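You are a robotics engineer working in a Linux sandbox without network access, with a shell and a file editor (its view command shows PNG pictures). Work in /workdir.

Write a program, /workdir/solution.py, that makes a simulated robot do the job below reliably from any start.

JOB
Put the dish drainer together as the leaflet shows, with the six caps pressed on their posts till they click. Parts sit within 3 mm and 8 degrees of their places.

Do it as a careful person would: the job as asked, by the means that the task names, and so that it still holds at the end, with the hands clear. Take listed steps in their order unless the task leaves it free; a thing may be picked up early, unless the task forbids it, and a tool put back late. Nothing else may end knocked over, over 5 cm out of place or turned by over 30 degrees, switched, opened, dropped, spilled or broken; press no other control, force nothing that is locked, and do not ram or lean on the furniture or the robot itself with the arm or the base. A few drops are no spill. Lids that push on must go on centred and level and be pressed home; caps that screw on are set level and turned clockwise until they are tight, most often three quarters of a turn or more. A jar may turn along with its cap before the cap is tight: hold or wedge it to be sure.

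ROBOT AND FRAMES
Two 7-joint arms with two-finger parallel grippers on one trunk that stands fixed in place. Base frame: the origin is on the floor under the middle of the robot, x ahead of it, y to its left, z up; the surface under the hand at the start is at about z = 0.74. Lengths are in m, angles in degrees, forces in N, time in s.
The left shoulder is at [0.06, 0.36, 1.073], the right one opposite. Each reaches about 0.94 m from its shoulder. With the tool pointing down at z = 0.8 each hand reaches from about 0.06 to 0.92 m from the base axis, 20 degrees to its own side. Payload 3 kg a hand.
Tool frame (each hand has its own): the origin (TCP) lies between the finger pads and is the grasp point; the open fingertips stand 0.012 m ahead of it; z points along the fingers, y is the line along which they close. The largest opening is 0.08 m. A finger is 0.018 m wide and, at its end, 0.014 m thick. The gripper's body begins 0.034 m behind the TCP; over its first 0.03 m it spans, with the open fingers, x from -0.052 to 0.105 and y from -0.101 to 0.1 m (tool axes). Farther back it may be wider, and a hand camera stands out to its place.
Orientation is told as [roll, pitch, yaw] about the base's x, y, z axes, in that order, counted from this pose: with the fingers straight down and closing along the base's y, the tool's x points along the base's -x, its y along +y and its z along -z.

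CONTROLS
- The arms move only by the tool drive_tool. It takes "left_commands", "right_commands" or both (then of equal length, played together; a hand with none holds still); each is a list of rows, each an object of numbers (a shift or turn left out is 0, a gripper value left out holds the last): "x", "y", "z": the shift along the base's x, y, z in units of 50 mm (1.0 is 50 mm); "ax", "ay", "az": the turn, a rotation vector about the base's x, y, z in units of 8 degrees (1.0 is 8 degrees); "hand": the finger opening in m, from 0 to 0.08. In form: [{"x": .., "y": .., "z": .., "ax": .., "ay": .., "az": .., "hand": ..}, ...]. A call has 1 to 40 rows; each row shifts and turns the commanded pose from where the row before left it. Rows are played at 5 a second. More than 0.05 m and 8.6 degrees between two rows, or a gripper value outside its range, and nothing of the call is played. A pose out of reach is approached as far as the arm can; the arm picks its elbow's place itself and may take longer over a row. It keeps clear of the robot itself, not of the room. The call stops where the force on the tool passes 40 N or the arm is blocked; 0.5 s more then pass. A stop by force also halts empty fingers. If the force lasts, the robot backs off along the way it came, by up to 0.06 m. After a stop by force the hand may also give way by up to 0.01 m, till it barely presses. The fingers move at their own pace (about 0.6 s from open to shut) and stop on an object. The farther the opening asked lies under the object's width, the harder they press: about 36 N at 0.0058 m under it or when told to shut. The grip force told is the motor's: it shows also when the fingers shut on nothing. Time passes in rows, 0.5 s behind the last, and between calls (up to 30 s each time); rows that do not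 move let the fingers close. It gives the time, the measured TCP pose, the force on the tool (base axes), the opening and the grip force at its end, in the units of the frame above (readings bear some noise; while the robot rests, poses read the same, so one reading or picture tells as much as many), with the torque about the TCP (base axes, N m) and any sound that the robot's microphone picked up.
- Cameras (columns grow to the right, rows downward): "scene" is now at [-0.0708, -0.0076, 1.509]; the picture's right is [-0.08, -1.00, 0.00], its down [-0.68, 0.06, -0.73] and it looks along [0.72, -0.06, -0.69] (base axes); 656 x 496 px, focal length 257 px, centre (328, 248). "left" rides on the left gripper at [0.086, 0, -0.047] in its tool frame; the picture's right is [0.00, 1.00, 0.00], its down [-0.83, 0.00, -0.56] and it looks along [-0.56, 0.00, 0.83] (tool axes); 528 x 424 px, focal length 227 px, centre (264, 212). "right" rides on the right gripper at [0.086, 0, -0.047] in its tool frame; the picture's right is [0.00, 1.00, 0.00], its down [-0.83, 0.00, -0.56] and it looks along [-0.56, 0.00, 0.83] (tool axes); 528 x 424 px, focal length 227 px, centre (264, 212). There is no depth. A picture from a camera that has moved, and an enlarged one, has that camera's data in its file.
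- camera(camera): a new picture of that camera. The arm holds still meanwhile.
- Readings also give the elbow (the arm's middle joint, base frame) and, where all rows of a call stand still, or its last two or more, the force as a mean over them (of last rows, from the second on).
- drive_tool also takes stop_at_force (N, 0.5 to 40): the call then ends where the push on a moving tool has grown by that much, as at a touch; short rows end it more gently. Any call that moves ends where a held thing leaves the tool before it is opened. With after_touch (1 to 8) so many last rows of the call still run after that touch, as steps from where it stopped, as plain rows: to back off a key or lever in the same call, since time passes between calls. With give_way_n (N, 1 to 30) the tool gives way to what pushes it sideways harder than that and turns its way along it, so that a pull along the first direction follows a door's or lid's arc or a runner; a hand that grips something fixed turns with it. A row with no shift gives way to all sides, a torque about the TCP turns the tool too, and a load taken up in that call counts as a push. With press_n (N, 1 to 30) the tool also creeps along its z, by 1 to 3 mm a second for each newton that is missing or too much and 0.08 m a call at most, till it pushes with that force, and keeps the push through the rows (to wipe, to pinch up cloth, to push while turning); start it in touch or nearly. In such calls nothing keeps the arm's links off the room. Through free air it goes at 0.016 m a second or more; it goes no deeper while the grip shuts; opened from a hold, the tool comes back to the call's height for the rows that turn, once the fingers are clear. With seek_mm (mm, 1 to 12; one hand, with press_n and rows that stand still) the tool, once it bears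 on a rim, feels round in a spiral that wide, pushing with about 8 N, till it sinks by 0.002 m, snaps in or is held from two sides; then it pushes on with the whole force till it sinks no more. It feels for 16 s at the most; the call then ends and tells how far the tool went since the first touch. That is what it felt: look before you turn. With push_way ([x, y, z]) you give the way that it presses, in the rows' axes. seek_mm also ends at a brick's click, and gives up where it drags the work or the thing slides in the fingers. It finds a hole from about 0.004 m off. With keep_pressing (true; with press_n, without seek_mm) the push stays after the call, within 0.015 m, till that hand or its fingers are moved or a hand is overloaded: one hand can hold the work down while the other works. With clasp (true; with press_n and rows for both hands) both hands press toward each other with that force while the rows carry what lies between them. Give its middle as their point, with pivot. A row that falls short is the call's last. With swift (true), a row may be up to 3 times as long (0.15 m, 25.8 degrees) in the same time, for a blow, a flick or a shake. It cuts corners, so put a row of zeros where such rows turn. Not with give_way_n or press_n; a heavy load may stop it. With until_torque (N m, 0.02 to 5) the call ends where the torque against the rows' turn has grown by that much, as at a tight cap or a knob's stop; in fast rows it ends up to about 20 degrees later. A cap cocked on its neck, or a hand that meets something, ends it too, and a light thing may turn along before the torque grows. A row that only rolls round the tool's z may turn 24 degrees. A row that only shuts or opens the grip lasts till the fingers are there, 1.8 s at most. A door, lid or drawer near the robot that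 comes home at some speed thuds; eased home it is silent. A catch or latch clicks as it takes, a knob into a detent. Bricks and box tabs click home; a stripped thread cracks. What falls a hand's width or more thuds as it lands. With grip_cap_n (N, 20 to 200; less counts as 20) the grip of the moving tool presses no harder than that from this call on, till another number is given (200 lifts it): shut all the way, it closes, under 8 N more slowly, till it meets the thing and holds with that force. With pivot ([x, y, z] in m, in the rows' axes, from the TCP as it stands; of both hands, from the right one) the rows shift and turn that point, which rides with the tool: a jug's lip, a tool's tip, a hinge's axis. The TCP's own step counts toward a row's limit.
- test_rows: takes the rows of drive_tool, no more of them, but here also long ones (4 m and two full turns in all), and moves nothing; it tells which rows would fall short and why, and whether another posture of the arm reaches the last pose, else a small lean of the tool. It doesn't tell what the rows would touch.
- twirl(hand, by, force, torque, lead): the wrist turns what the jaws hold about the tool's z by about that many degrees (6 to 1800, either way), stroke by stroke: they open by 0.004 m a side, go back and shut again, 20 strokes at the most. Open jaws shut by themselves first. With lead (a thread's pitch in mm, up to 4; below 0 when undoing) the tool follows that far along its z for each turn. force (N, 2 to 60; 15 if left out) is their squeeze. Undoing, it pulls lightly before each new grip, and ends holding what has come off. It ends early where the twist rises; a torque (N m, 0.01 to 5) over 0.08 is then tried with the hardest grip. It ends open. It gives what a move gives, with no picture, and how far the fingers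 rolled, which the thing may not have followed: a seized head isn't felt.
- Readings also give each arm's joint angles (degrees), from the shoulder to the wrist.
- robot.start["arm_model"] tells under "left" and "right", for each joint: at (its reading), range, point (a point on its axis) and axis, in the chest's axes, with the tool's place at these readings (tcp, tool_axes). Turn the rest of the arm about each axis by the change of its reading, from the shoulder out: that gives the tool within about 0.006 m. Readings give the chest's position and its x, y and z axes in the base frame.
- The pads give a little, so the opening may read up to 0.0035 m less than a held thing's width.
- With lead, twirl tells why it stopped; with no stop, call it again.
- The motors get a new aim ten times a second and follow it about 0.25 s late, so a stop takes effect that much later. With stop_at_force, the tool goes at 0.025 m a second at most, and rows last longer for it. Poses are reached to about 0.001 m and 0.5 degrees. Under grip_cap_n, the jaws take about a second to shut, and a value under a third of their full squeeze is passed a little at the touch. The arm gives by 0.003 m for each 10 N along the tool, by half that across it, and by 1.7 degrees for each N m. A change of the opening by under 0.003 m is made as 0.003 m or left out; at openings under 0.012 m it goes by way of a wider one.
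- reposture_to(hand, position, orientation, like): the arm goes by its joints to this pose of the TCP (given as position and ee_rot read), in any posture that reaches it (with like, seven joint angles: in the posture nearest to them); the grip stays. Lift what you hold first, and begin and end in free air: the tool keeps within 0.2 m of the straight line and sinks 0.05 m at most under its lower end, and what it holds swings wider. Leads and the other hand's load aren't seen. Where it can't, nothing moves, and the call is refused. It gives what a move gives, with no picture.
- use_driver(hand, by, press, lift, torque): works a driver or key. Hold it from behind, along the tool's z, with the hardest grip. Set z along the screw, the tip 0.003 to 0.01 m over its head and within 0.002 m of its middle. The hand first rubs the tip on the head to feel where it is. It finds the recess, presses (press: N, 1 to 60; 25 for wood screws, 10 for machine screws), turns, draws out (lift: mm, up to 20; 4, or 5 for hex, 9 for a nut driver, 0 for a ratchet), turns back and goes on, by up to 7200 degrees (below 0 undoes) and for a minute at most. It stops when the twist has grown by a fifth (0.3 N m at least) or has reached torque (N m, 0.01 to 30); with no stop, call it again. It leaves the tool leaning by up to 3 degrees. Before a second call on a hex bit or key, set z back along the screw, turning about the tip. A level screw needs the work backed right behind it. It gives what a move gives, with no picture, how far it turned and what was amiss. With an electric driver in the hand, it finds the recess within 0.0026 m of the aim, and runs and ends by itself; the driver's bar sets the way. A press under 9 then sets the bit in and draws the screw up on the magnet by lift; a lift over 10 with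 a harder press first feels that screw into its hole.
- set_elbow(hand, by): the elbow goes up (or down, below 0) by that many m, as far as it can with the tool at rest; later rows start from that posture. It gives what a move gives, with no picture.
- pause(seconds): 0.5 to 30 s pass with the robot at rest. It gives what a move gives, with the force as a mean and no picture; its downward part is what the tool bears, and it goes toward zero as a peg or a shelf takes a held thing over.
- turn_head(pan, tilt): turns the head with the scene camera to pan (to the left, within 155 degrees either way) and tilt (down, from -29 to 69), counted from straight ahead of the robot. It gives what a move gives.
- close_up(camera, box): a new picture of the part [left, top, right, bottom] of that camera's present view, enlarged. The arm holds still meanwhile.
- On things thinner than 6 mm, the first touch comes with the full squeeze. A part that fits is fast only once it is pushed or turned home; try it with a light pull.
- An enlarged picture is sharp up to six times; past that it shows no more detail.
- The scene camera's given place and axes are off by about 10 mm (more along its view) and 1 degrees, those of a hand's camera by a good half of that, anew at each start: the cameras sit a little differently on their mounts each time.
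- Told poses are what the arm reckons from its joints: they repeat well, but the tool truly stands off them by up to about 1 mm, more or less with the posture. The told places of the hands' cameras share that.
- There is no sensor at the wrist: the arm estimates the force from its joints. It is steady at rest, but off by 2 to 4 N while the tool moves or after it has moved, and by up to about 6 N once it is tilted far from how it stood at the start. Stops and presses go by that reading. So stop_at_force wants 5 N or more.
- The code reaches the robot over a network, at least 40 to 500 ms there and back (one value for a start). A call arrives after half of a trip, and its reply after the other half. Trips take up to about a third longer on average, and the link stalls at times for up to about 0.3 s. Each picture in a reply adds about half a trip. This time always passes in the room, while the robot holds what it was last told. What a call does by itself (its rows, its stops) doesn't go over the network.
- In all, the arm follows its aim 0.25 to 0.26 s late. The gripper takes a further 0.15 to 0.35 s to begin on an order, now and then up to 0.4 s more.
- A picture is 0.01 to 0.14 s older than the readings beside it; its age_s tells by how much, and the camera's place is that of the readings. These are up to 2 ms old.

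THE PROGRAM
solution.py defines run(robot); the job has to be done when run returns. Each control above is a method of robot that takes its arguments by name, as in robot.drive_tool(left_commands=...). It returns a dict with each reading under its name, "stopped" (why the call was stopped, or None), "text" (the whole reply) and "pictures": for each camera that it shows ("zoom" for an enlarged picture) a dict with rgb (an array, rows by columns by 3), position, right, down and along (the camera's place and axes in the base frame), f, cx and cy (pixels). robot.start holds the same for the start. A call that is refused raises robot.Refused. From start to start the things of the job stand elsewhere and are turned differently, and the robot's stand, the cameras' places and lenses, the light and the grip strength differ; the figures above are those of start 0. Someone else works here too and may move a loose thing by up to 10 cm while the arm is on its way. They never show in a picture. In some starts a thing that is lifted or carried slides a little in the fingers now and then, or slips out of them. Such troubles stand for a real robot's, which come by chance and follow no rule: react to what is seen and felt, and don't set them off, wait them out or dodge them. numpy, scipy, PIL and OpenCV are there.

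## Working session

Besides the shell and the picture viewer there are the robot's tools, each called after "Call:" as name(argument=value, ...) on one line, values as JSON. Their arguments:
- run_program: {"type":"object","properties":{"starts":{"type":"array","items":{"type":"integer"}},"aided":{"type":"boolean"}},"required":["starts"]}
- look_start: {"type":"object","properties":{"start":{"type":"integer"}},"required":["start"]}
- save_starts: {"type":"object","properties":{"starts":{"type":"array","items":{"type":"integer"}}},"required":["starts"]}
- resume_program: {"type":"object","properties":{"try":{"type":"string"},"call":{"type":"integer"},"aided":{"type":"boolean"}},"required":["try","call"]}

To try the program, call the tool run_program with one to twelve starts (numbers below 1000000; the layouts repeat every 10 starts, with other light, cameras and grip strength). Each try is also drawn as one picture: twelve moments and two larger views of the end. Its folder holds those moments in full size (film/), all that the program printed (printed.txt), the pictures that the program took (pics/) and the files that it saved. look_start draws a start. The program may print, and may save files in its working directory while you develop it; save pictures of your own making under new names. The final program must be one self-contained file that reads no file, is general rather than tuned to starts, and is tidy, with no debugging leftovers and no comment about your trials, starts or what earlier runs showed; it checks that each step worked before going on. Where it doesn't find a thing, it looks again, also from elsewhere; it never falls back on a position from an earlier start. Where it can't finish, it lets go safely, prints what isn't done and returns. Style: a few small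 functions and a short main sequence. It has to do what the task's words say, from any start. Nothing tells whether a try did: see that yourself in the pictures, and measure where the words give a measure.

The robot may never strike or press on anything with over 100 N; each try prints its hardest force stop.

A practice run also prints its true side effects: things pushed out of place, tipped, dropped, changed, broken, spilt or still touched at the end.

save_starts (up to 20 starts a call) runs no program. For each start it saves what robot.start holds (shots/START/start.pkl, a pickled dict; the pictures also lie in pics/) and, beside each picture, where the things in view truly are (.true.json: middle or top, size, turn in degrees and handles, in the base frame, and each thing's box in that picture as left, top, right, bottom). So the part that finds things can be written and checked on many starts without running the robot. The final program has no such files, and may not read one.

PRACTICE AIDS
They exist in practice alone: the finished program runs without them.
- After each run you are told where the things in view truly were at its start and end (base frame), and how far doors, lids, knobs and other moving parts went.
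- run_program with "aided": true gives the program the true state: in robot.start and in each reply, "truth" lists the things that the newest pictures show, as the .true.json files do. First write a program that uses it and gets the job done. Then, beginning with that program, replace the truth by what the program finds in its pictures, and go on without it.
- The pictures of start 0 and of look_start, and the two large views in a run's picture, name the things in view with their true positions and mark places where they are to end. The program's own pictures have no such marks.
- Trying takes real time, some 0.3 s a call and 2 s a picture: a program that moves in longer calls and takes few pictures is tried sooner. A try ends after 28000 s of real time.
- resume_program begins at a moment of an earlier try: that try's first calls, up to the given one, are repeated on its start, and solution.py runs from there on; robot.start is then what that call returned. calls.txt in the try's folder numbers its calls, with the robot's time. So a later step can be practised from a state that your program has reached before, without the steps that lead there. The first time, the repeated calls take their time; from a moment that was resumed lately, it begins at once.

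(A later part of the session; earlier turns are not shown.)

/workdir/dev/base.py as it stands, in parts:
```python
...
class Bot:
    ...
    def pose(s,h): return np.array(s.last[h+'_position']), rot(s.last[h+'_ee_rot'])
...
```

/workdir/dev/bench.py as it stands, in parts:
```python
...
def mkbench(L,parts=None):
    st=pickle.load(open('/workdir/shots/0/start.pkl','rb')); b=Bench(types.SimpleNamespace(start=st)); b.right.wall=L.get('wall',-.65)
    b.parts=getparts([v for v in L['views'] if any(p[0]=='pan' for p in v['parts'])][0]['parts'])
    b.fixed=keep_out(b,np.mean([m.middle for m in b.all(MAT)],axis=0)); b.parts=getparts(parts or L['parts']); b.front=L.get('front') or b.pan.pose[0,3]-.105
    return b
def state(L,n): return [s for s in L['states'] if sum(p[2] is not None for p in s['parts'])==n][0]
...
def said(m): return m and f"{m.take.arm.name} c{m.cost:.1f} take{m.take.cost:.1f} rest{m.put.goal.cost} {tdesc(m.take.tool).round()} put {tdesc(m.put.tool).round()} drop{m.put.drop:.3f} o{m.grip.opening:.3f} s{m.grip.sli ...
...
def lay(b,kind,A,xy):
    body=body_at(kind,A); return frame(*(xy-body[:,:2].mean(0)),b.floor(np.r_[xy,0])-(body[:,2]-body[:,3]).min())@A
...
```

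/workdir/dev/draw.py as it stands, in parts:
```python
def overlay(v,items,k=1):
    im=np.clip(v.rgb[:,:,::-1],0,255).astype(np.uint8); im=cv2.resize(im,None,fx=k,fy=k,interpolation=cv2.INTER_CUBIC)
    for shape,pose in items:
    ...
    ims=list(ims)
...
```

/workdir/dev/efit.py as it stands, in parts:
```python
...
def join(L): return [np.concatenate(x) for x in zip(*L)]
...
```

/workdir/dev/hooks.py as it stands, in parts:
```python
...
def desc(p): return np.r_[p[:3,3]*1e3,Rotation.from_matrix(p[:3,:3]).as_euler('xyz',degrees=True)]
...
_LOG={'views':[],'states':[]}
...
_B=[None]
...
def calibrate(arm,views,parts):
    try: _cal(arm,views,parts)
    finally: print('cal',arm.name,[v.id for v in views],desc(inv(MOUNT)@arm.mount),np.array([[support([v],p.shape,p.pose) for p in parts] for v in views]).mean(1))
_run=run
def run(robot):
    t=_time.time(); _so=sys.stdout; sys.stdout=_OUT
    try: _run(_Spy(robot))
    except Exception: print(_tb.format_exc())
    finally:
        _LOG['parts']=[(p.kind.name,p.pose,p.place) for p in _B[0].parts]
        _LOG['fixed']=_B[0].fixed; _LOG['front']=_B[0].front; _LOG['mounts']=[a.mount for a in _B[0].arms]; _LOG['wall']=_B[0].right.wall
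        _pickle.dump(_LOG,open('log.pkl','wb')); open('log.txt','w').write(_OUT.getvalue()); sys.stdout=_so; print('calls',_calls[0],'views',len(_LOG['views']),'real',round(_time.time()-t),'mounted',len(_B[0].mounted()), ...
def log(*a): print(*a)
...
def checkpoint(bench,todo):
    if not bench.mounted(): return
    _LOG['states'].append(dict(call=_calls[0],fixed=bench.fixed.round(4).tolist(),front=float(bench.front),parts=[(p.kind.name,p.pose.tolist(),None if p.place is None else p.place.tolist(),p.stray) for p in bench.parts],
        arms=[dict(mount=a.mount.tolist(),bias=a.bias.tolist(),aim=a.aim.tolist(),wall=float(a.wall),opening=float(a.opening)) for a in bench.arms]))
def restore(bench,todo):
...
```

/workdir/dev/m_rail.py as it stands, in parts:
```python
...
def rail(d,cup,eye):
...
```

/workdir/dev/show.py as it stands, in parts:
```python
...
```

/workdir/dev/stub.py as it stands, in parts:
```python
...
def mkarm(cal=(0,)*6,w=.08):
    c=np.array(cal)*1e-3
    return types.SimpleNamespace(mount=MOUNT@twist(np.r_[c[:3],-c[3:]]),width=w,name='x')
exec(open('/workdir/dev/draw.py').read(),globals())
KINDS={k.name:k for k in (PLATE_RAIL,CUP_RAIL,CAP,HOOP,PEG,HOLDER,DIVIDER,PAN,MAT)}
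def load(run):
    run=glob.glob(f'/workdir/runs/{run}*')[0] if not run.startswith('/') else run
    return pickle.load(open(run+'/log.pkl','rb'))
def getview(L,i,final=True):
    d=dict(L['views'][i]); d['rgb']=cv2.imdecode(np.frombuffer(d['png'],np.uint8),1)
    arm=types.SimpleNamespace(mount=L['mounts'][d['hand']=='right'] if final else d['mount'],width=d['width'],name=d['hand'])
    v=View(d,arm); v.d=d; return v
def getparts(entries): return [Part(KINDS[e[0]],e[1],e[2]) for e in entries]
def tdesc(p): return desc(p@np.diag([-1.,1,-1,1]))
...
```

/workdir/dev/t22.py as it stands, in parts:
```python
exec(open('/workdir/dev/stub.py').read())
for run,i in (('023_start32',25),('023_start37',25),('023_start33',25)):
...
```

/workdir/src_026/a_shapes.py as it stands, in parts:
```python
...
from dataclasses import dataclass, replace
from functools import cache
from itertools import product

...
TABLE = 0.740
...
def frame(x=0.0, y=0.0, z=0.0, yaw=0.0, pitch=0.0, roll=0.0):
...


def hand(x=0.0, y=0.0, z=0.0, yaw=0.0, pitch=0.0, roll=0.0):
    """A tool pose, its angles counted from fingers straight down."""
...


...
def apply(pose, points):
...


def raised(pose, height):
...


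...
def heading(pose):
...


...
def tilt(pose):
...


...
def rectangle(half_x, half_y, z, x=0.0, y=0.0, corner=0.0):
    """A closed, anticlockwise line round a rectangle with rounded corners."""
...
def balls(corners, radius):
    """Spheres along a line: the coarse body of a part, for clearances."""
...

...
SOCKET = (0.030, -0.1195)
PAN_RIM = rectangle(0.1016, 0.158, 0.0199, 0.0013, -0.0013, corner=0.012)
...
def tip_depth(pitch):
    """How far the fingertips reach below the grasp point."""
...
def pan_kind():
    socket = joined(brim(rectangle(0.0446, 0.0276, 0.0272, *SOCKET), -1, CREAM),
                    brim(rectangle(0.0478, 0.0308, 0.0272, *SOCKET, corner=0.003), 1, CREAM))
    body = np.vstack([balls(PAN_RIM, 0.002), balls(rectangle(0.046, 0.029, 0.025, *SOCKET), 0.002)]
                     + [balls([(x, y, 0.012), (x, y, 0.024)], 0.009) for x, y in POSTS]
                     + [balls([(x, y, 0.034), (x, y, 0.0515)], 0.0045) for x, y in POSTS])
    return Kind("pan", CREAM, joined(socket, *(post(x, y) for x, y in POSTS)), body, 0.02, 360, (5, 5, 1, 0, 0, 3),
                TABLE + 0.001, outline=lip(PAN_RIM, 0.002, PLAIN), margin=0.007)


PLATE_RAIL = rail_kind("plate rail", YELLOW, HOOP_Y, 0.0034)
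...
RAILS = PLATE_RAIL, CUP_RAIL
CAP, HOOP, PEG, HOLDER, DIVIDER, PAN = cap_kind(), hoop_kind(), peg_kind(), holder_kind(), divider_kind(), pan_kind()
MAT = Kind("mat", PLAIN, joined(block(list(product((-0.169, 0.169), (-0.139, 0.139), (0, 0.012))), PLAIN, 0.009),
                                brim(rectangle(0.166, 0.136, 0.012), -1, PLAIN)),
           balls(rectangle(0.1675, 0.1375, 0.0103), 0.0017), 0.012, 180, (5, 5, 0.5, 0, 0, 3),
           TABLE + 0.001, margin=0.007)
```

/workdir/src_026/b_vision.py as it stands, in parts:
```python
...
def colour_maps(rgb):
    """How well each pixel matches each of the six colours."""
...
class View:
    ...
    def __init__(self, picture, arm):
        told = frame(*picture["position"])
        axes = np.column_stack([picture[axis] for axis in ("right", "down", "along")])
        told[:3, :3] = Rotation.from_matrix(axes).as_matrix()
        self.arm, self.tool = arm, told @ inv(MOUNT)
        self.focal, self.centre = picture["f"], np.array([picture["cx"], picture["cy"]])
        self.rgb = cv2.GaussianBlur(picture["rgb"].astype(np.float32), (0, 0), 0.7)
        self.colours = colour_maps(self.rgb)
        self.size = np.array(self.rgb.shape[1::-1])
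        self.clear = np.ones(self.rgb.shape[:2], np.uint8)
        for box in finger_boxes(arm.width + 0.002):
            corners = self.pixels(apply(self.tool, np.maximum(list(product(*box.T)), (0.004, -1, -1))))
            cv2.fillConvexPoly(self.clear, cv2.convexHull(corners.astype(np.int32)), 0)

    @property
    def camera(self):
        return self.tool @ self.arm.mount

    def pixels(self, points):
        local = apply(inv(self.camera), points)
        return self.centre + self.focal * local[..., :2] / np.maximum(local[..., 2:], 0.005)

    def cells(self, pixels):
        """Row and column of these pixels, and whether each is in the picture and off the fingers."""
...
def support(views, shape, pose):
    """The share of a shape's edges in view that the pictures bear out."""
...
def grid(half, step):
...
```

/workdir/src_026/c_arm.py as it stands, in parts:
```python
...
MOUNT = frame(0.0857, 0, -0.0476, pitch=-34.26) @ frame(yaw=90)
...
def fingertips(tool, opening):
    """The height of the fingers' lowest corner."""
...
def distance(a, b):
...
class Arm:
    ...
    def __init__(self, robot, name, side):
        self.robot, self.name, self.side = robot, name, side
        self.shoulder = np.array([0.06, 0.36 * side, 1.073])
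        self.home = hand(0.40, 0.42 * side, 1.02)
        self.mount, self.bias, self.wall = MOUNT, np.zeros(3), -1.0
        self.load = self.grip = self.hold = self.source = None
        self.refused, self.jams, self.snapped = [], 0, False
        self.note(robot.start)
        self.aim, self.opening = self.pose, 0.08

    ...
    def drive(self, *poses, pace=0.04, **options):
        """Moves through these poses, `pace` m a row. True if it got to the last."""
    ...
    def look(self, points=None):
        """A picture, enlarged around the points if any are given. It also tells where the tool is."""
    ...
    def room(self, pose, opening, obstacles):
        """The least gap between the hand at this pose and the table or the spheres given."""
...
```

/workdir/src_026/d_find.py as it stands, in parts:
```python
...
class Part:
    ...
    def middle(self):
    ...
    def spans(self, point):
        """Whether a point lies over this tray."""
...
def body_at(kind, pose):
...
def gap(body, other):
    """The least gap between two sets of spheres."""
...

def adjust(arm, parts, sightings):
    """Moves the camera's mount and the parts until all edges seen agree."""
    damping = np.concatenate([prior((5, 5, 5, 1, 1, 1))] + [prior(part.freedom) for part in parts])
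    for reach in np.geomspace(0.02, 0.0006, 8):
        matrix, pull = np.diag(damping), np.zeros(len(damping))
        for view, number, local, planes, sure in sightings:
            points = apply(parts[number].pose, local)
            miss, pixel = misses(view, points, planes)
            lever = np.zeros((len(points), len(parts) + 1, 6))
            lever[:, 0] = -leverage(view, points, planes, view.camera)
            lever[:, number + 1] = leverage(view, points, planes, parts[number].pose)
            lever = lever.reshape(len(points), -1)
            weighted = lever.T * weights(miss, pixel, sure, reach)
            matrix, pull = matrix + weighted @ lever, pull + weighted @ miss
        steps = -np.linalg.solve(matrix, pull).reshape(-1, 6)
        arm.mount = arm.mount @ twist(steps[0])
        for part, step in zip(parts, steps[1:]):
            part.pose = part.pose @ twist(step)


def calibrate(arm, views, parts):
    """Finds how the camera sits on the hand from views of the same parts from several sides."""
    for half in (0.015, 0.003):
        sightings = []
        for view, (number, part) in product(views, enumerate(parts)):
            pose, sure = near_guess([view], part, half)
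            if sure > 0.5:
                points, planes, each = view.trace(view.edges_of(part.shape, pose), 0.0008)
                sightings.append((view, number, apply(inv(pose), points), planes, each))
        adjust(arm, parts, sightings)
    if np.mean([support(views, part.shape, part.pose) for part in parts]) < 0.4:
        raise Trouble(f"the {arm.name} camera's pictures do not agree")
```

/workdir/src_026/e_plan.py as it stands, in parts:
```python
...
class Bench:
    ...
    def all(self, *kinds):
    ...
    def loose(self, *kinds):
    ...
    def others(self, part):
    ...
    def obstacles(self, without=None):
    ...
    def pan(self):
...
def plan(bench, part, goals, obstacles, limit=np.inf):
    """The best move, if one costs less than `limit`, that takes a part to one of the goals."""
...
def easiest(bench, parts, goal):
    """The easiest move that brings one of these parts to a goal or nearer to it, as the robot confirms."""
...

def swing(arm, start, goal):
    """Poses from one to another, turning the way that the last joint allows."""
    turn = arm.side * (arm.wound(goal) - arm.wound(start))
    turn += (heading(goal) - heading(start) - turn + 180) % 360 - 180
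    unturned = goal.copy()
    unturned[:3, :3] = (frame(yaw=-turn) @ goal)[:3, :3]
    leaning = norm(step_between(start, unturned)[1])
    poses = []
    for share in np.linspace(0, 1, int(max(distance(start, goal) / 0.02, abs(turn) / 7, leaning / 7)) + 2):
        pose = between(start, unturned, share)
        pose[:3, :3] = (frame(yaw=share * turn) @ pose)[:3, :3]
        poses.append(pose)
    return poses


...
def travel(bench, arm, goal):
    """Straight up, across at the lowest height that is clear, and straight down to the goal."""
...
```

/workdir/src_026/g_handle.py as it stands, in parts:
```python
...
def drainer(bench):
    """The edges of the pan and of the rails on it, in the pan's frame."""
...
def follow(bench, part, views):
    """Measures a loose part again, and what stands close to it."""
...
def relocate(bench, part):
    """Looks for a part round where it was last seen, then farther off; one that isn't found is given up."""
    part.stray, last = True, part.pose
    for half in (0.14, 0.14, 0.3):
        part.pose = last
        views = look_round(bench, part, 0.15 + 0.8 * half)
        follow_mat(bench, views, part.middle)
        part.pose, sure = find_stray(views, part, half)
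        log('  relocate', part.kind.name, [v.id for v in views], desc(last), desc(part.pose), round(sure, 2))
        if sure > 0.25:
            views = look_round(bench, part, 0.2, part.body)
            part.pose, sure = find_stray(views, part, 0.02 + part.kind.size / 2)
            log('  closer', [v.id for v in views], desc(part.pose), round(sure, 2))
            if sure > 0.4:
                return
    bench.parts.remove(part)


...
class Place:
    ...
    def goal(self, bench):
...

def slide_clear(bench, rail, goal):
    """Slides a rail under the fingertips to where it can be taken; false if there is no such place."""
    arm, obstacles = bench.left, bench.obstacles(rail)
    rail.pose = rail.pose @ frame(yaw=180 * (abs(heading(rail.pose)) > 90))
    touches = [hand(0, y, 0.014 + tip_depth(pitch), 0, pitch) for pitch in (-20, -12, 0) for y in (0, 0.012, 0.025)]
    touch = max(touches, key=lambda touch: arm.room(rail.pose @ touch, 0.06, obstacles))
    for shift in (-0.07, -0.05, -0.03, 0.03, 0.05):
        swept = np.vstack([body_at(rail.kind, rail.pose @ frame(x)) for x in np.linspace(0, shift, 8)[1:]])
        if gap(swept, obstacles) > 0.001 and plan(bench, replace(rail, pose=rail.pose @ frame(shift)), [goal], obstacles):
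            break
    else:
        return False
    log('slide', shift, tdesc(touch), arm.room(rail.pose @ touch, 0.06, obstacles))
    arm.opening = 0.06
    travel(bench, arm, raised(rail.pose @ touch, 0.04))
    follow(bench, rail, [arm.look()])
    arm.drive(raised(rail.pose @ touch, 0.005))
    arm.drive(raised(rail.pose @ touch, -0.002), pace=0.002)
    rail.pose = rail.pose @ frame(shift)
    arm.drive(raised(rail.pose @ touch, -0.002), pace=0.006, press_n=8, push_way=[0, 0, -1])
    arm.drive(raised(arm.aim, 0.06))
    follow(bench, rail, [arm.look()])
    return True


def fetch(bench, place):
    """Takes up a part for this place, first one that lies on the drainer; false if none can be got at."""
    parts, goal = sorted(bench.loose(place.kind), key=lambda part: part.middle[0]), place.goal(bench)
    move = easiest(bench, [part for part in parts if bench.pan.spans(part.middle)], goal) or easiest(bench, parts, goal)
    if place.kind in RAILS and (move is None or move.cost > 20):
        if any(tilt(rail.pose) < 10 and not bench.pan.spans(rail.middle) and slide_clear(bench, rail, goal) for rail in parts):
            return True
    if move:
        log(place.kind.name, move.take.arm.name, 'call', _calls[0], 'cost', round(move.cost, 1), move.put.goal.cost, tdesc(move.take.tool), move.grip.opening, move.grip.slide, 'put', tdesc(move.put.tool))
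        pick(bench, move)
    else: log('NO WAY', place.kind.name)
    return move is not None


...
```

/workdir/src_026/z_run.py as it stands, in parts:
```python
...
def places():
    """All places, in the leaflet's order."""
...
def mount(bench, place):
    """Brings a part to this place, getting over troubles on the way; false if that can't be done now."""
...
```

```bash
cd /workdir; cat > dev/t25.py <<'E'
exec(open('/workdir/dev/stub.py').read())
def vals(v,pts):
    r,c,s=v.cells(v.pixels(pts))
    if s.mean()<.7: return None
    R,G,B=np.log(v.rgb[r[s],c[s]]+4).T
    return np.median(np.c_[G,R-G,G-B,G+2*(G-B)],axis=0)
for r in sorted(glob.glob('/workdir/runs/026_*'))+sorted(glob.glob('/workdir/runs/023_*')):
    L=load(r); D=[];M=[];P_=[];W=[]
    for i,d in enumerate(L['views']):
        if d['hand']!='left': continue
        P=getparts(d['parts']); dv=[p for p in P if p.kind is DIVIDER and p.place is None]
        if not dv or any(e[3] and e[0]=='divider' for e in d['parts']): continue
        if norm(np.array(d['position'])-dv[0].middle)>.4: continue
        v=getview(L,i); p=dv[0]
        a=vals(v,apply(p.pose,[(0,y,z) for y in (-.015,0,.015) for z in (.04,.06,.08)]))
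        if a is None: continue
        g=np.log(v.rgb[...,1]+4)
        D.append(np.r_[a,np.percentile(g,[50,90])])
        m=[q for q in P if q.kind is MAT and q.spans(p.middle)]
        if m:
            b=vals(v,p.pose[:3,3]+[(x,y,0) for x in(-.04,.04) for y in (-.05,0,.05)])
            if b is not None: M.append(b)
    D=np.array(D);M=np.array(M)
    print(r[-11:],len(D),'div med',np.median(D,0),'p10',np.percentile(D[:,3],10).round(2),'mat',np.median(M,0) if len(M) else None)
E
python3 dev/t25.py
```

```text
026_start40 11 div med [4.68 0.05 0.15 5.13 4.61 5.12] p10 4.38 mat [ 4.31 -0.07 -0.04  4.33]
026_start41 12 div med [4.72 0.15 0.2  5.16 4.45 4.93] p10 4.35 mat [4.04 0.05 0.02 4.35]
026_start42 10 div med [5.15 0.06 0.15 5.44 4.66 5.25] p10 5.12 mat [ 4.5  -0.03 -0.05  4.42]
026_start43 22 div med [5.08 0.06 0.11 5.31 4.58 5.19] p10 4.96 mat [ 4.36 -0.02 -0.08  4.33]
026_start44 9 div med [4.83 0.01 0.15 5.14 4.49 4.88] p10 4.66 mat [ 4.22 -0.03  0.05  4.49]
026_start45 26 div med [4.38 0.13 0.22 4.79 4.15 4.8 ] p10 4.69 mat [ 4.01 -0.01 -0.01  4.01]
026_start46 17 div med [4.9  0.05 0.18 5.28 4.48 5.  ] p10 4.91 mat [ 4.18 -0.04 -0.01  4.21]
026_start47 3 div med [5.12 0.12 0.23 5.6  4.59 5.27] p10 5.41 mat [4.45 0.06 0.06 4.72]
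026_start48 33 div med [4.95 0.12 0.25 5.47 4.55 5.03] p10 5.19 mat [4.4  0.01 0.05 4.51]
026_start49 11 div med [4.72 0.12 0.19 5.1  4.45 4.92] p10 4.59 mat [4.26 0.05 0.04 4.4 ]
026_start51 11 div med [4.77 0.11 0.18 5.13 4.6  5.09] p10 4.39 mat [ 4.15  0.   -0.02  4.34]
026_start57 8 div med [4.62 0.08 0.18 4.99 4.5  4.93] p10 4.6 mat [ 4.23 -0.03 -0.02  4.33]
023_start30 1 div med [4.97 0.09 0.2  5.36 4.58 5.04] p10 5.36 mat [ 4.39  0.01 -0.    4.5 ]
023_start31 21 div med [4.91 0.17 0.28 5.73 4.78 5.36] p10 5.2 mat [4.47 0.06 0.06 4.63]
023_start32 38 div med [5.08 0.02 0.13 5.36 4.59 5.09] p10 5.14 mat [ 4.38 -0.09 -0.08  4.25]
023_start33 11 div med [4.68 0.14 0.2  5.17 4.35 4.89] p10 4.75 mat [4.07 0.02 0.03 4.13]
023_start34 13 div med [4.9  0.05 0.2  5.39 4.64 5.18] p10 5.24 mat [ 4.3  -0.07 -0.05  4.24]
023_start35 23 div med [5.04 0.12 0.2  5.43 4.8  5.31] p10 5.23 mat [ 4.63 -0.   -0.01  4.63]
023_start36 26 div med [4.95 0.08 0.19 5.34 4.6  5.1 ] p10 5.1 mat [ 4.45 -0.03 -0.03  4.45]
023_start37 11 div med [4.93 0.08 0.2  5.36 4.53 5.15] p10 5.1 mat [ 4.31 -0.02 -0.02  4.28]
023_start38 13 div med [4.77 0.1  0.17 5.15 4.48 5.07] p10 4.91 mat [ 4.3  -0.03 -0.05  4.22]
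023_start39 31 div med [5.06 0.13 0.28 5.63 4.78 5.23] p10 5.36 mat [4.63 0.02 0.05 4.76]
```

```bash
cd /workdir; cat > dev/t26.py <<'E'
exec(open('/workdir/dev/stub.py').read())
import re
def grey(views, point):
    rgb=[]
    for view in views:
        row, column, seen = view.cells(view.pixels(grid(0.08, 0.005) + (*point[:2], TABLE + 0.005)))
        rgb.append(view.rgb[row, column][seen])
    rgb=np.vstack(rgb)+4
    ok=rgb.max(1)<1.3*rgb.min(1)
    return np.median(rgb[ok],axis=0),ok.mean()
G={}
for r in sorted(glob.glob('/workdir/runs/026_*'))+sorted(glob.glob('/workdir/runs/02[23]_*')):
    L=load(r); out=[]
    for m in re.finditer(r'cal (\w+) \[([\d, ]+)\]',open(r+'/log.txt').read()):
        vs=[getview(L,int(i)) for i in m[2].split(',')]
        P=[p for p in getparts(vs[0].d['parts']) if p.kind in ((HOOP,) if m[1]=='right' else RAILS)]
        P=sorted(P,key=lambda p:p.pose[0,3])[:3]
        g,s=grey(vs,np.mean([p.middle for p in P],axis=0)); G[r[-11:],m[1]]=g
        R,Gr,B=np.log(g); out.append(f"{m[1]} {Gr:.2f} {R-Gr:+.2f} {Gr-B:+.2f} share {s:.2f}")
    print(r[-11:],' | '.join(out))
pickle.dump(G,open('/workdir/dev/grey.pkl','wb'))
E
python3 dev/t26.py
```

```text
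026_start40 right 4.37 -0.06 -0.03 share 0.80 | left 4.26 -0.06 -0.05 share 0.46
026_start41 right 4.28 +0.03 +0.01 share 0.83 | left 4.22 +0.06 -0.00 share 0.43
026_start42 right 4.49 -0.04 -0.03 share 0.81 | left 4.38 -0.03 -0.06 share 0.45
026_start43 right 4.54 -0.05 -0.11 share 0.78 | left 4.37 -0.00 -0.08 share 0.47
026_start44 right 4.40 -0.07 -0.06 share 0.76 | left 4.20 -0.04 -0.03 share 0.45
026_start45 right 4.50 +0.01 +0.03 share 0.82 | left 3.83 -0.02 -0.01 share 0.45
026_start46 right 4.28 -0.06 -0.02 share 0.77 | left 4.24 -0.03 -0.03 share 0.49
026_start47 right 4.46 -0.04 -0.06 share 0.78 | left 4.39 +0.04 +0.00 share 0.44
026_start48 right 4.55 +0.01 +0.03 share 0.83 | left 4.30 +0.03 +0.04 share 0.43
026_start49 right 4.48 -0.00 -0.01 share 0.81 | left 4.10 +0.05 +0.00 share 0.43
026_start51 right 4.46 -0.04 -0.02 share 0.81 | left 4.33 -0.01 -0.04 share 0.44
026_start57 right 4.45 -0.07 -0.02 share 0.80 | left 4.15 -0.03 -0.05 share 0.46
022_start30 right 4.48 -0.06 -0.03 share 0.81 | left 4.32 +0.01 -0.01 share 0.45
022_start31 right 4.50 -0.04 +0.00 share 0.81 | left 4.47 +0.09 +0.05 share 0.41
022_start32 right 4.48 -0.07 -0.09 share 0.77 | left 4.38 -0.08 -0.09 share 0.49
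022_start33 right 4.34 -0.03 -0.03 share 0.82 | left 4.08 +0.04 -0.03 share 0.45
022_start34 right 4.47 -0.04 -0.02 share 0.79 | left 4.55 -0.00 +0.01 share 0.45
022_start36 right 4.41 -0.04 -0.03 share 0.81 | left 4.25 -0.01 -0.02 share 0.45
022_start37 right 4.34 -0.03 -0.02 share 0.81 | left 4.28 -0.05 -0.06 share 0.46
022_start38 right 4.41 -0.02 -0.07 share 0.81 | left 4.44 +0.05 +0.03 share 0.43
022_start39 right 4.45 -0.02 +0.08 share 0.83 | left 4.39 +0.04 +0.05 share 0.43
023_start30 right 4.48 -0.06 -0.03 share 0.80 | left 4.32 +0.01 -0.01 share 0.45
023_start31 right 4.50 -0.04 -0.00 share 0.81 | left 4.47 +0.09 +0.05 share 0.41
023_start32 right 4.49 -0.07 -0.10 share 0.77 | left 4.38 -0.07 -0.09 share 0.49
023_start33 right 4.34 -0.03 -0.03 share 0.82 | left 4.08 +0.03 -0.03 share 0.45
023_start34 right 4.47 -0.04 -0.02 share 0.80 | left 4.56 -0.01 +0.01 share 0.45
023_start35 right 4.52 -0.02 -0.03 share 0.82 | left 4.53 +0.03 -0.00 share 0.45
023_start36 right 4.41 -0.04 -0.02 share 0.81 | left 4.25 -0.01 -0.02 share 0.45
023_start37 right 4.34 -0.03 -0.02 share 0.81 | left 4.29 -0.05 -0.06 share 0.47
023_start38 right 4.41 -0.01 -0.07 share 0.81 | left 4.43 +0.05 +0.02 share 0.43
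023_start39 right 4.45 -0.02 +0.08 share 0.83 | left 4.39 +0.03 +0.05 share 0.43
```

```bash
cd /workdir; python3 - <<'E'
import re
def sub(f,a,b,n=1):
    s=open(f).read(); assert s.count(a)>=1,(f,a); open(f,'w').write(s.replace(a,b) if n==0 else s.replace(a,b,n))
sub('src/a_shapes.py','from functools import cache\n','from functools import cache, cached_property\n')
sub('src/b_vision.py','        self.colours = colour_maps(self.rgb)\n','')
sub('src/b_vision.py','''    @property
    def camera(self):''','''    @cached_property
    def colours(self):
        return colour_maps(self.rgb * self.arm.gain)

    @property
    def camera(self):''')
sub('src/c_arm.py','self.mount, self.bias, self.wall = MOUNT, np.zeros(3), -1.0','self.mount, self.gain, self.bias, self.wall = MOUNT, np.ones(3), np.zeros(3), -1.0')
sub('src/d_find.py','''def adjust(arm, parts, sightings):''','''def balance(arm, views, point):
    """Sets a camera's colour gains so that the grey mat round a point looks the same in any light."""
    spots = grid(0.08, 0.005) + (*point[:2], TABLE + 0.005)
    rgb = np.vstack([view.rgb[row, column][seen] for view in views for row, column, seen in [view.cells(view.pixels(spots))]])
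    arm.gain = 74 / np.median(rgb[rgb.max(1) < 1.3 * rgb.min(1) + 1], axis=0)


def adjust(arm, parts, sightings):''')
sub('src/f_survey.py','''    calibrate(arm, views, parts)
''','''    balance(arm, views, middle)
    calibrate(arm, views, parts)
''')
sub('dev/stub.py',"width=w,name='x')","width=w,name='x',gain=np.ones(3))")
sub('dev/stub.py',"    return pickle.load(open(run+'/log.pkl','rb'))","""    L=pickle.load(open(run+'/log.pkl','rb'))
    if 'gains' not in L:
        G=pickle.load(open('/workdir/dev/grey.pkl','rb')); L['gains']=[74/(G.get((run[-11:],h),78)-4) for h in ('left','right')]
    return L""")
sub('dev/stub.py',"name=d['hand'])","name=d['hand'],gain=L['gains'][d['hand']=='right'] if BAL[0] else np.ones(3))")
sub('dev/stub.py',"def load(run):","BAL=[True]\ndef load(run):")
sub('dev/hooks.py',"_LOG['wall']=","_LOG['gains']=[a.gain for a in _B[0].arms]; _LOG['wall']=")
sub('dev/hooks.py',"dict(mount=a.mount.tolist(),","dict(gain=a.gain.tolist(),mount=a.mount.tolist(),")
sub('dev/hooks.py',"desc(inv(MOUNT)@arm.mount),","desc(inv(MOUNT)@arm.mount),arm.gain,")
E
python3 dev/t17.py 026_start45:133,134,135,136:divider 026_start45:141,142,143,144:divider
cat > dev/t27.py <<'E'
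# supports with and without balance on follow / pan views
exec(open('/workdir/dev/bench.py').read())
import re,collections
st=collections.defaultdict(list)
for r in sorted(glob.glob('/workdir/runs/026_*')):
    L=load(r); txt=open(r+'/log.txt').read(); loc=collections.defaultdict(list)
    for m in list(re.finditer(r'follow \[(\d+)\]',txt))[:26]:
        i=int(m[1]); P=getparts(L['views'][min(i+1,len(L['views'])-1)]['parts']); res=[]
        for BAL[0] in (False,True):
            v=getview(L,i); p=min([p for p in P if p.place is None and p.kind not in (MAT,PAN)],key=lambda p:norm(p.middle[:2]-v.tool[:2,3]))
            res.append(support([v],p.shape,p.pose))
        loc[p.kind.name].append(res)
    for m in list(re.finditer(r'  pan (\d+)',txt))[:44:2]:
        i=int(m[1]); res=[]
        b=mkbench(L,L['views'][min(i+1,len(L['views'])-1)]['parts']); sh=drainer(b)
        for BAL[0] in (False,True):
            v=getview(L,i); res.append(support([v],sh,b.pan.pose))
        loc['pan'].append(res)
    print(r[-11:],' '.join(f"{k[:5]} {np.median(a,0)[0]:.2f}>{np.median(a,0)[1]:.2f}" for k,a in sorted(loc.items())),'panmin',np.min(loc['pan'],0))
E
python3 dev/t27.py
```

```text
[18207] 026_start45:133,134,135,136:divider [871.37 355.95 745.14  -0.29  -0.15  -2.3 ] 0.52 15.0
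[18300, 17] 026_start45:141,142,143,144:divider [871.82 355.29 745.86  -0.64  -0.74  -2.14] 0.5 15.9
026_start40 cap 0.72>0.72 cup r 0.95>0.95 divid 0.83>0.84 holde 0.84>0.84 hoop 0.56>0.56 pan 0.59>0.59 peg 0.76>0.76 plate 0.94>0.95 panmin [0.26 0.26]
026_start41 cap 0.81>0.81 cup r 0.96>0.96 divid 0.82>0.83 holde 0.67>0.70 hoop 0.62>0.62 pan 0.67>0.68 peg 0.69>0.83 plate 0.88>0.89 panmin [0.36 0.37]
026_start42 cap 0.72>0.72 cup r 0.91>0.93 divid 0.81>0.81 holde 0.60>0.60 hoop 0.61>0.61 pan 0.62>0.62 peg 0.81>0.84 plate 0.65>0.79 panmin [0.24 0.24]
026_start43 cap 0.77>0.77 cup r 0.95>0.95 divid 0.82>0.82 holde 0.68>0.68 hoop 0.62>0.63 pan 0.63>0.62 peg 0.71>0.82 plate 0.70>0.86 panmin [0.24 0.25]
026_start44 cap 0.75>0.75 cup r 0.93>0.95 divid 0.67>0.66 holde 0.57>0.57 hoop 0.56>0.56 pan 0.62>0.63 peg 0.76>0.78 plate 0.82>0.89 panmin [0.19 0.19]
026_start45 cap 0.66>0.66 cup r 0.84>0.85 holde 0.62>0.62 hoop 0.62>0.62 pan 0.62>0.60 peg 0.61>0.75 plate 0.93>0.94 panmin [0.2  0.22]
026_start46 cap 0.72>0.72 cup r 0.67>0.77 pan 0.64>0.64 peg 0.53>0.54 plate 0.97>0.97 panmin [0.2 0.2]
026_start47 pan 0.41>0.41 plate 0.46>0.47 panmin [0.17 0.17]
026_start48 cap 0.79>0.79 cup r 0.95>0.95 hoop 0.69>0.69 pan 0.63>0.63 peg 0.80>0.80 plate 0.95>0.95 panmin [0.22 0.22]
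026_start49 cap 0.80>0.80 cup r 0.84>0.82 divid 0.73>0.75 holde 0.59>0.59 hoop 0.58>0.58 pan 0.63>0.63 peg 0.67>0.76 plate 0.70>0.68 panmin [0.16 0.16]
026_start51 cap 0.80>0.79 cup r 0.94>0.94 divid 0.85>0.85 holde 0.58>0.58 hoop 0.61>0.62 pan 0.59>0.58 peg 0.69>0.75 plate 0.92>0.94 panmin [0.19 0.19]
026_start57 cap 0.75>0.75 cup r 0.96>0.96 divid 0.82>0.84 holde 0.76>0.76 hoop 0.57>0.57 pan 0.63>0.65 peg 0.76>0.80 plate 0.88>0.94 panmin [0.15 0.15]
```

```bash
cd /workdir; python3 - <<'E'
def sub(f,a,b,n=1):
    s=open(f).read(); assert s.count(a)>=1,(f,a); open(f,'w').write(s.replace(a,b) if n==0 else s.replace(a,b,n))
sub('src/g_handle.py','''            if sure > 0.4:
                return''','''            if sure > (0.25 if distance(part.pose, last) < 0.005 else 0.4):
                return''')
E
cat > dev/t28.py <<'E'
exec(open('/workdir/dev/bench.py').read())
L=load('026_start47'); b=mkbench(L)
for p in b.parts:
    if p.middle[1]>0.0: print(p.kind.name,desc(p.pose),p.place is not None)
print('front',b.front)
pl=places()[1]; rail=b.loose(PLATE_RAIL)[0]; obstacles=b.obstacles(rail); goal=pl.goal(b)
rail.pose = rail.pose @ frame(yaw=180 * (abs(heading(rail.pose)) > 90))
for shift in (-0.07, -0.05, -0.03, 0.03, 0.05):
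    swept = np.vstack([body_at(rail.kind, rail.pose @ frame(x)) for x in np.linspace(0, shift, 8)[1:]])
    print(shift,[(o.kind.name,round(gap(swept,o.body)*1e3,1)) for o in b.parts if o is not rail and gap(swept,o.body)<.003],said(plan(b, replace(rail, pose=rail.pose @ frame(shift)), [goal], obstacles)))
E
python3 dev/t28.py; tail -12 runs/026_start47*/log.txt | cut -c1-200; python3 dev/show.py 026_start47 $(python3 -c "
import pickle;n=len(pickle.load(open('/workdir/runs/026_start47/log.pkl','rb'))['views']);print(f'{n-7},{n-6}')") 2 final
```

```text
plate rail [723.29  78.19 772.75   0.     0.     0.35] True
plate rail [696.5  368.25 744.46   0.05  -1.05  -1.73] False
cup rail [728.73 387.61 744.43  -0.    -0.    -1.62] False
peg [787.35 385.53 745.39  -0.03   0.24  -0.  ] False
peg [785.83 335.47 745.34  -0.11   0.27  -0.  ] False
peg [784.31 285.48 745.33  -0.06   0.42  -0.  ] False
holder [856.18 459.32 744.71  -0.     0.    88.2 ] False
divider [864.2  328.29 744.23   0.28   0.66   5.14] False
mat [752.14 388.36 741.35  -0.    -0.    -1.44] False
pan [645.53  38.7  740.75   0.     0.     0.35] False
front 0.5409428187996915
-0.07 [('mat', np.float64(-0.6))] left c2.4 take1.8 rest0.0 [627. 395. 758.   1.   0. -92.] put [645. 103. 787.  -0.   0. -90.] drop0.000 o0.036 s0.000
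-0.05 [('mat', np.float64(-0.7))] left c1.5 take0.9 rest0.0 [647. 395. 758.   1.   0. -92.] put [645. 103. 787.  -0.   0. -90.] drop0.000 o0.036 s0.000
-0.03 [('mat', np.float64(-0.7))] left c1.5 take0.9 rest0.0 [667. 394. 758.   1.   0. -92.] put [645. 103. 787.  -0.   0. -90.] drop0.000 o0.036 s0.000
0.03 [('cup rail', np.float64(-12.2)), ('mat', np.float64(-0.8))] None
0.05 [('cup rail', np.float64(-11.7)), ('mat', np.float64(-0.9))] None
  width 0.0216
  way 0.6 0.0 0.0 [723.04 102.92 787.76  -0.     0.04 -89.71]
  pan 36 [ 0.13 -0.19 -0.02  0.    0.   -0.  ] 0.65
  hold [-0.32 -0.18  0.   -0.06 -0.1   0.52] 0.57 loose [-0.09  0.01  0.17  0.04 -0.1  -0.04] 0.55
  seat [36, 37] [ 0.02 -0.   -0.    0.   -0.   -0.01] 0.59
  correct [ 0.07 -0.74  0.28 -0.19 -0.2   0.46]
  short 0.1 [-0.27 -0.43]  [-1.4, 0.6, 4.5]
  pan 38 [ 0.04 -0.19 -0.28  0.    0.    0.06] 0.64
  inspect [38, 39] [-0.03 -0.56 -0.22  0.   -0.    0.24] 0.87 [ 0.04 -0.53 -0.22  0.1  -0.26  0.24] 0.87
NO WAY plate rail
NO WAY cup rail
Not done: plate rail not put in, cup rail not put in, cap not put in, cap not put in, cap not put in, cap not put in, cap not put in, cap not put in, hoop not put in, hoop not put in, hoop not put in,
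```

View /workdir/pics/t.png

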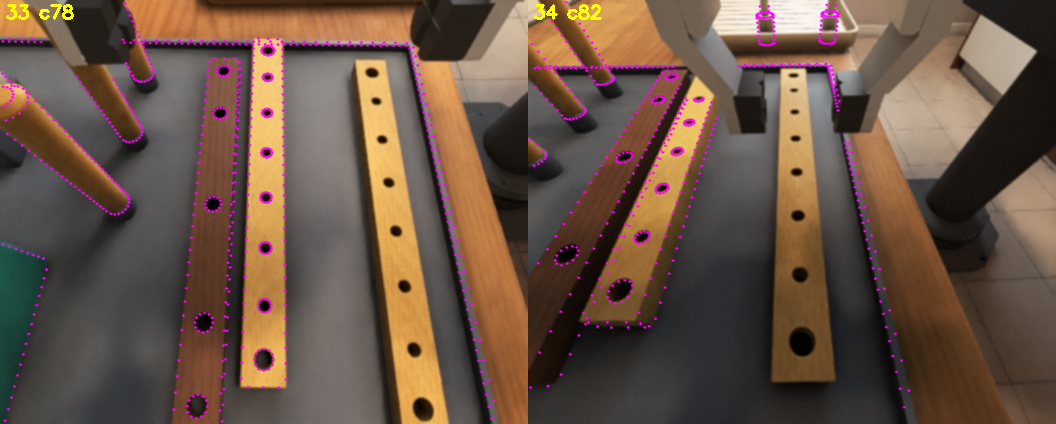

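```bash
cd /workdir; grep -H "  relocate [a-z]" runs/02[236]_*/log.txt | grep -v "026_start46\|023_start37" | python3 -c "
import sys,re,numpy as np
for l in sys.stdin:
    m=re.match(r'runs/(\S+)/log.txt:  relocate (.*?) \[.*?\] \[(.*?)\] \[(.*?)\] (\S+)',l)
    if not m: print(l[:150].strip()); continue
    a,b=[np.array(m[i].split(),float) for i in (3,4)]
    if np.linalg.norm(a[:3]-b[:3])>6 and abs(a[2]-745)<3: print(m[1],m[2],a[:2].round(),(b-a).round(),round(np.linalg.norm((b-a)[:2])),m[5])
"; cat dev/t19.py
```

```text
023_start30 cap [ 839. -120.] [   8.   -7.   -6.   21.   22. -164.] 11 0.91
023_start31 cup rail [735. 216.] [-95.  20.  -0.  -0.  -0.   0.] 97 0.91
023_start32 cup rail [754. 329.] [-16.  20.   0.  -0.   0. 179.] 25 1.05
023_start36 plate rail [681. 317.] [-57.  15.   1.  -0.  -3. 181.] 59 0.91
023_start39 holder [857. 403.] [-51.  -0.   0.  -0.   0. 181.] 51 0.81
023_start39 holder [684. 289.] [ -0.  -2.  82. 179.   1.   1.] 2 0.8
026_start40 cap [ 884. -360.] [ -66.   24.   -1.    1.   -2. -140.] 70 0.92
026_start42 cap [ 631. -266.] [ 15. -62.  -0.  -0.  -1.  15.] 64 0.86
026_start45 cap [ 817. -126.] [-61. -59.   1.  -0.  -0. -77.] 85 0.95
026_start47 plate rail [675. 389.] [ 22. -20.  -0.  -0.  -4.  -0.] 30 0.89
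026_start48 cap [674. 492.] [-75.  46.   0.  -1.   0.  14.] 87 0.89
026_start57 cap [ 684. -162.] [ -19.  -52.    0.    0.    2. -265.] 55 0.88
# t19.py RUN n count: random fallen parts -> chain of plans
exec(open('/workdir/dev/bench.py').read())
rng=np.random.default_rng(1)
run=sys.argv[1]
for n in map(int,sys.argv[2].split(',')):
  for k in range(int(sys.argv[3])):
    b=at(run,n); pl=places()[n]; kind=pl.kind; part=sorted(b.loose(kind),key=lambda p:p.middle[0])[0]; part.stray=True; home=part.middle
    att={CAP:[(90,0),(180,0)],HOOP:[(0,90)],PEG:[(90,0)],HOLDER:[(90,0),(0,90),(180,0)],DIVIDER:[(90,0)]}.get(kind,[(90,0),(0,0)])
    def lay(A,xy):
        body=body_at(kind,A); return frame(*(xy-body[:,:2].mean(0)),b.floor(np.r_[xy,0])-(body[:,2]-body[:,3]).min())@A
    for _ in range(200):
        p,r=att[k%len(att)]; xy=(home+(b.pan.middle-home)*rng.uniform(0,.4))[:2]+rng.normal(0,.03,2)
        part.pose=lay(frame(yaw=rng.uniform(0,360),pitch=p,roll=r),xy)
        if gap(part.body,b.obstacles(part))>-0.002: break
    print(kind.name,desc(part.pose).round())
    for step in range(4):
        t=time.time(); m=easiest(b,[part],pl.goal(b)); print('    ',said(m),round(time.time()-t),flush=True)
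        if not m or m.put.goal.cost==0: break
        G=m.put.goal.pose; tl=tilt(G); yaw=bearing(G[:3,2]); xy=apply(G,(0,0,kind.height/2))[:2]
        up=tl<45 and kind.hidden<0
        part.pose=lay(frame(yaw=heading(G)) if up else frame(yaw=yaw+90,roll=90) if kind is HOOP else frame(yaw=yaw,pitch=90),xy)
```

```bash
cd /workdir; python3 - <<'E'
def sub(f,a,b,n=1):
    s=open(f).read(); assert s.count(a)>=1,(f,a); open(f,'w').write(s.replace(a,b) if n==0 else s.replace(a,b,n))
s=open('src/g_handle.py').read()
i=s.index('def slide_clear'); j=s.index('def fetch')
s=s[:i]+'''def slide_clear(bench, rail, shift):
    """Slides a rail sideways under the fingertips."""
    arm, obstacles = bench.left, bench.obstacles(rail)
    forward = frame(yaw=180 * (abs(heading(rail.pose)) > 90))
    touches = [forward @ hand(0, y, 0.014 + tip_depth(pitch), 0, pitch) for pitch in (-20, -12, 0) for y in (0, 0.012, 0.025)]
    touch = max(touches, key=lambda touch: arm.room(rail.pose @ touch, 0.06, obstacles))
    log('slide', shift, tdesc(touch), arm.room(rail.pose @ touch, 0.06, obstacles))
    arm.opening = 0.06
    travel(bench, arm, raised(rail.pose @ touch, 0.04))
    follow(bench, rail, [arm.look()])
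    arm.drive(raised(rail.pose @ touch, 0.005))
    arm.drive(raised(rail.pose @ touch, -0.002), pace=0.002)
    rail.pose = rail.pose @ frame(shift)
    arm.drive(raised(rail.pose @ touch, -0.002), pace=0.006, press_n=8, push_way=[0, 0, -1])
    arm.drive(raised(arm.aim, 0.06))
    follow(bench, rail, [arm.look()])


'''+s[j:]
open('src/g_handle.py','w').write(s)
sub('src/g_handle.py','''        if any(tilt(rail.pose) < 10 and not bench.pan.spans(rail.middle) and slide_clear(bench, rail, goal) for rail in parts):
            return True
''','''        for rail, shift in slides(bench, parts, goal):
            slide_clear(bench, rail, shift)
            return True
''')
sub('src/e_plan.py','''def swing(arm''','''def slides(bench, rails, goal):
    """Rails that can be slid sideways to where they can be taken for a goal, and how far."""
    for shift, rail in product((0.05, 0.03, 0.07, 0.02), rails):
        obstacles = bench.obstacles(rail)
        least = min(gap(rail.body, obstacles), 0.002) - 0.0015
        for way in (-shift, shift) if tilt(rail.pose) < 10 and not bench.pan.spans(rail.middle) else ():
            swept = np.vstack([body_at(rail.kind, rail.pose @ frame(x)) for x in np.linspace(0, way, 8)])
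            if gap(swept, obstacles) > least and plan(bench, replace(rail, pose=rail.pose @ frame(way)), [goal], obstacles, 20):
                yield rail, way


def swing(arm''')
sub('src/a_shapes.py','''    body = np.vstack([balls(PAN_RIM, 0.002), balls(rectangle(0.046, 0.029, 0.025, *SOCKET), 0.002)]
''','''    body = np.vstack([balls(PAN_RIM, 0.002), balls(rectangle(0.0985, 0.155, 0.012, 0.0013, -0.0013, 0.012), 0.002)[::2]]
                     + [balls(rectangle(0.046, 0.029, z, *SOCKET), 0.002) for z in (0.015, 0.025)]
''')
E
cat > dev/t29.py <<'E'
# t29.py kind count seed: random third-party moves -> dry run of the rest
exec(open('/workdir/dev/bench.py').read())
rng=np.random.default_rng(int(sys.argv[3])); what=sys.argv[1]
runs=['026_start%d'%i for i in (40,41,42,43,44,48,49,51,57)]+['023_start35','023_start36']
LS={r:load(r) for r in runs}
def first(L):
    v=[v for v in L['views'] if any(e[3] for e in v['parts'])][0]; i=L['views'].index(v) if 0 else [k for k,w in enumerate(L['views']) if w is v][0]
    return mkbench(L,L['views'][i-1]['parts'])
def dry(b,n,upto):
    out=[]
    for pl in places()[n:upto]:
        for step in range(5):
            parts=b.loose(pl.kind); goal=pl.goal(b); m=easiest(b,parts,goal)
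            if pl.kind in RAILS and (m is None or m.cost>20):
                s=next(slides(b,parts,goal),None)
                if s: s[0].pose=s[0].pose@frame(s[1]); out.append('slide'); continue
            if not m: return out+['NOWAY '+pl.kind.name]
            p=m.part
            if m.put.goal.cost==0: p.pose,p.place=goal.pose,pl.pose; out.append(f'{m.cost:.0f}'); break
            G=m.put.goal.pose; p.pose=lay(b,p.kind,frame(yaw=heading(G)),apply(G,(0,0,p.kind.height/2))[:2]); p.rested+=1; p.stray=True; out.append('rest')
        else: return out+['NOWAY loop']
    return out
for k in range(int(sys.argv[2])):
    r=runs[rng.integers(len(runs))]; L=LS[r]
    n,upto,kinds={'rail':(rng.integers(3),3,RAILS),'cap':(rng.integers(3,9),9,(CAP,)),'holder':(18,19,(HOLDER,)),'holder0':(15,19,(HOLDER,))}[what]
    b=first(L) if n==0 else mkbench(L,[(e[0],np.array(e[1]),None if e[2] is None else np.array(e[2])) for e in state(L,n)['parts']])
    c=sorted(b.loose(*kinds),key=lambda p:p.middle[0]); part=c[rng.integers(min(len(c),2))]; home=part.pose
    for _ in range(500):
        a=rng.uniform(0,6.28); d=rng.uniform(.02,.1); part.pose=frame(d*np.cos(a),d*np.sin(a))@home@frame(yaw=rng.normal(0,3))
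        if gap(part.body,b.obstacles(part))>-0.001 and min(gap(part.body,o.body) for o in b.others(part))>.005 and any(m.spans(part.middle) for m in b.all(MAT)): break
    part.stray=True; pos=desc(part.pose).round()[[0,1,5]]; t=time.time()
    if what=='cap':
        b.parts=[p for p in b.parts]; upto=9
    out=dry(b,n,upto); print(r[-2:],n,part.kind.name,pos,' '.join(out),f'{time.time()-t:.0f}s',flush=True)
E
(timeout 550 python3 dev/t29.py rail 60 1 > /tmp/r1.txt 2>&1 &); timeout 550 python3 dev/t29.py holder0 25 1 > /tmp/h1.txt 2>&1; sleep 20; wc -l /tmp/r1.txt /tmp/h1.txt; grep -h "NOWAY\|slide\|rest\|Error" /tmp/r1.txt /tmp/h1.txt
```

```text
  60 /tmp/r1.txt
  25 /tmp/h1.txt
  85 total
48 1 cup rail [701. 441.   1.] 8 slide 1 0s
35 1 plate rail [689. 401.  -3.] slide 2 slide 4 1s
40 0 plate rail [653. 262.   4.] slide 8 10 slide 4 1s
44 2 cup rail [721. 262.  -6.] slide 1 0s
35 0 plate rail [663. 445.  -4.] 2 9 slide 4 1s
42 0 plate rail [681. 349.  -4.] slide 3 8 slide 4 2s
41 1 plate rail [669. 207.  -4.] 1 slide 3 0s
41 1 plate rail [689. 200.  -1.] slide 1 slide 3 1s
40 1 cup rail [760. 282.   1.] 8 slide 4 0s
48 1 plate rail [645. 437.   1.] 1 slide 17 1s
57 0 plate rail [657. 410.  -5.] slide 4 7 slide 4 2s
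40 0 plate rail [602. 286.  -1.] 4 slide 1 slide 4 1s
42 0 plate rail [668. 348.  -2.] slide 4 5 slide 4 2s
36 0 plate rail [664. 302.   3.] slide 6 12 slide 1 2s
35 2 cup rail [759. 425.  -7.] slide 11 0s
36 1 cup rail [713. 305.  -2.] slide 3 slide 1 1s
36 2 cup rail [719. 336.  -0.] slide 1 0s
40 0 plate rail [641. 256.   2.] slide 4 5 slide 4 1s
49 0 plate rail [657. 359.  -7.] slide 4 7 slide 4 2s
35 0 plate rail [663. 390.  -1.] 9 7 slide 4 1s
57 1 plate rail [644. 402.   1.] 1 slide 4 1s
44 0 plate rail [670. 279.  -4.] slide 4 4 slide 4 2s
35 0 plate rail [660. 397.  -4.] 9 7 slide 4 1s
43 0 plate rail [756. 344.   0.] 6 NOWAY plate rail 1s
51 2 cup rail [765. 223.  -3.] slide 12 0s
48 2 cup rail [749. 455.   1.] NOWAY cup rail 0s
35 0 plate rail [618. 448.  -3.] 9 slide 2 slide 4 1s
43 1 plate rail [ 651.  372. -176.] 1 slide 4 1s
43 0 plate rail [ 633.  347. -177.] slide 3 9 slide 4 2s
51 1 cup rail [752. 231.   2.] 7 slide 2 1s
44 0 plate rail [724. 276.  -1.] 7 slide 1 slide 4 1s
48 1 cup rail [690. 461.  -2.] 8 slide 1 0s
36 2 cup rail [742. 338.  -0.] slide 1 0s
40 1 cup rail [756. 264.  -0.] 8 NOWAY cup rail 1s
57 0 plate rail [667. 411.   2.] 5 7 slide 4 2s
42 2 cup rail [726. 342.   5.] slide 1 0s
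44 2 cup rail [707. 255.  -2.] slide 1 0s
48 0 plate rail [635. 460.   0.] slide 6 6 slide 17 2s
57 1 cup rail [727. 367.  -0.] 7 slide 10 1s
42 0 plate rail [666. 343.  -2.] slide 4 7 slide 4 2s
44 0 plate rail [659. 292.   4.] 7 4 slide 4 1s
44 1 cup rail [783. 277.  -1.] 7 slide 5 0s
36 0 plate rail [704. 324.  -1.] 6 slide 1 slide 1 1s
49 2 cup rail [758. 323.  -4.] NOWAY cup rail 0s
35 2 cup rail [759. 413.  -4.] slide 9 0s
44 2 cup rail [787. 267.  -2.] slide 8 0s
57 0 plate rail [602. 377.  -3.] 4 slide 1 slide 4 1s
43 1 plate rail [684. 356. 179.] slide 1 slide 4 1s
36 2 cup rail [689. 300.   3.] slide 1 0s
41 15 holder [894. 334.  88.] 0 0 1 rest 4 2s
40 15 holder [880. 346.  96.] 0 0 0 rest 6 2s
41 15 holder [893. 270.  92.] 0 0 1 rest 4 2s
51 15 holder [909. 302.  91.] 0 0 1 rest 4 2s
```

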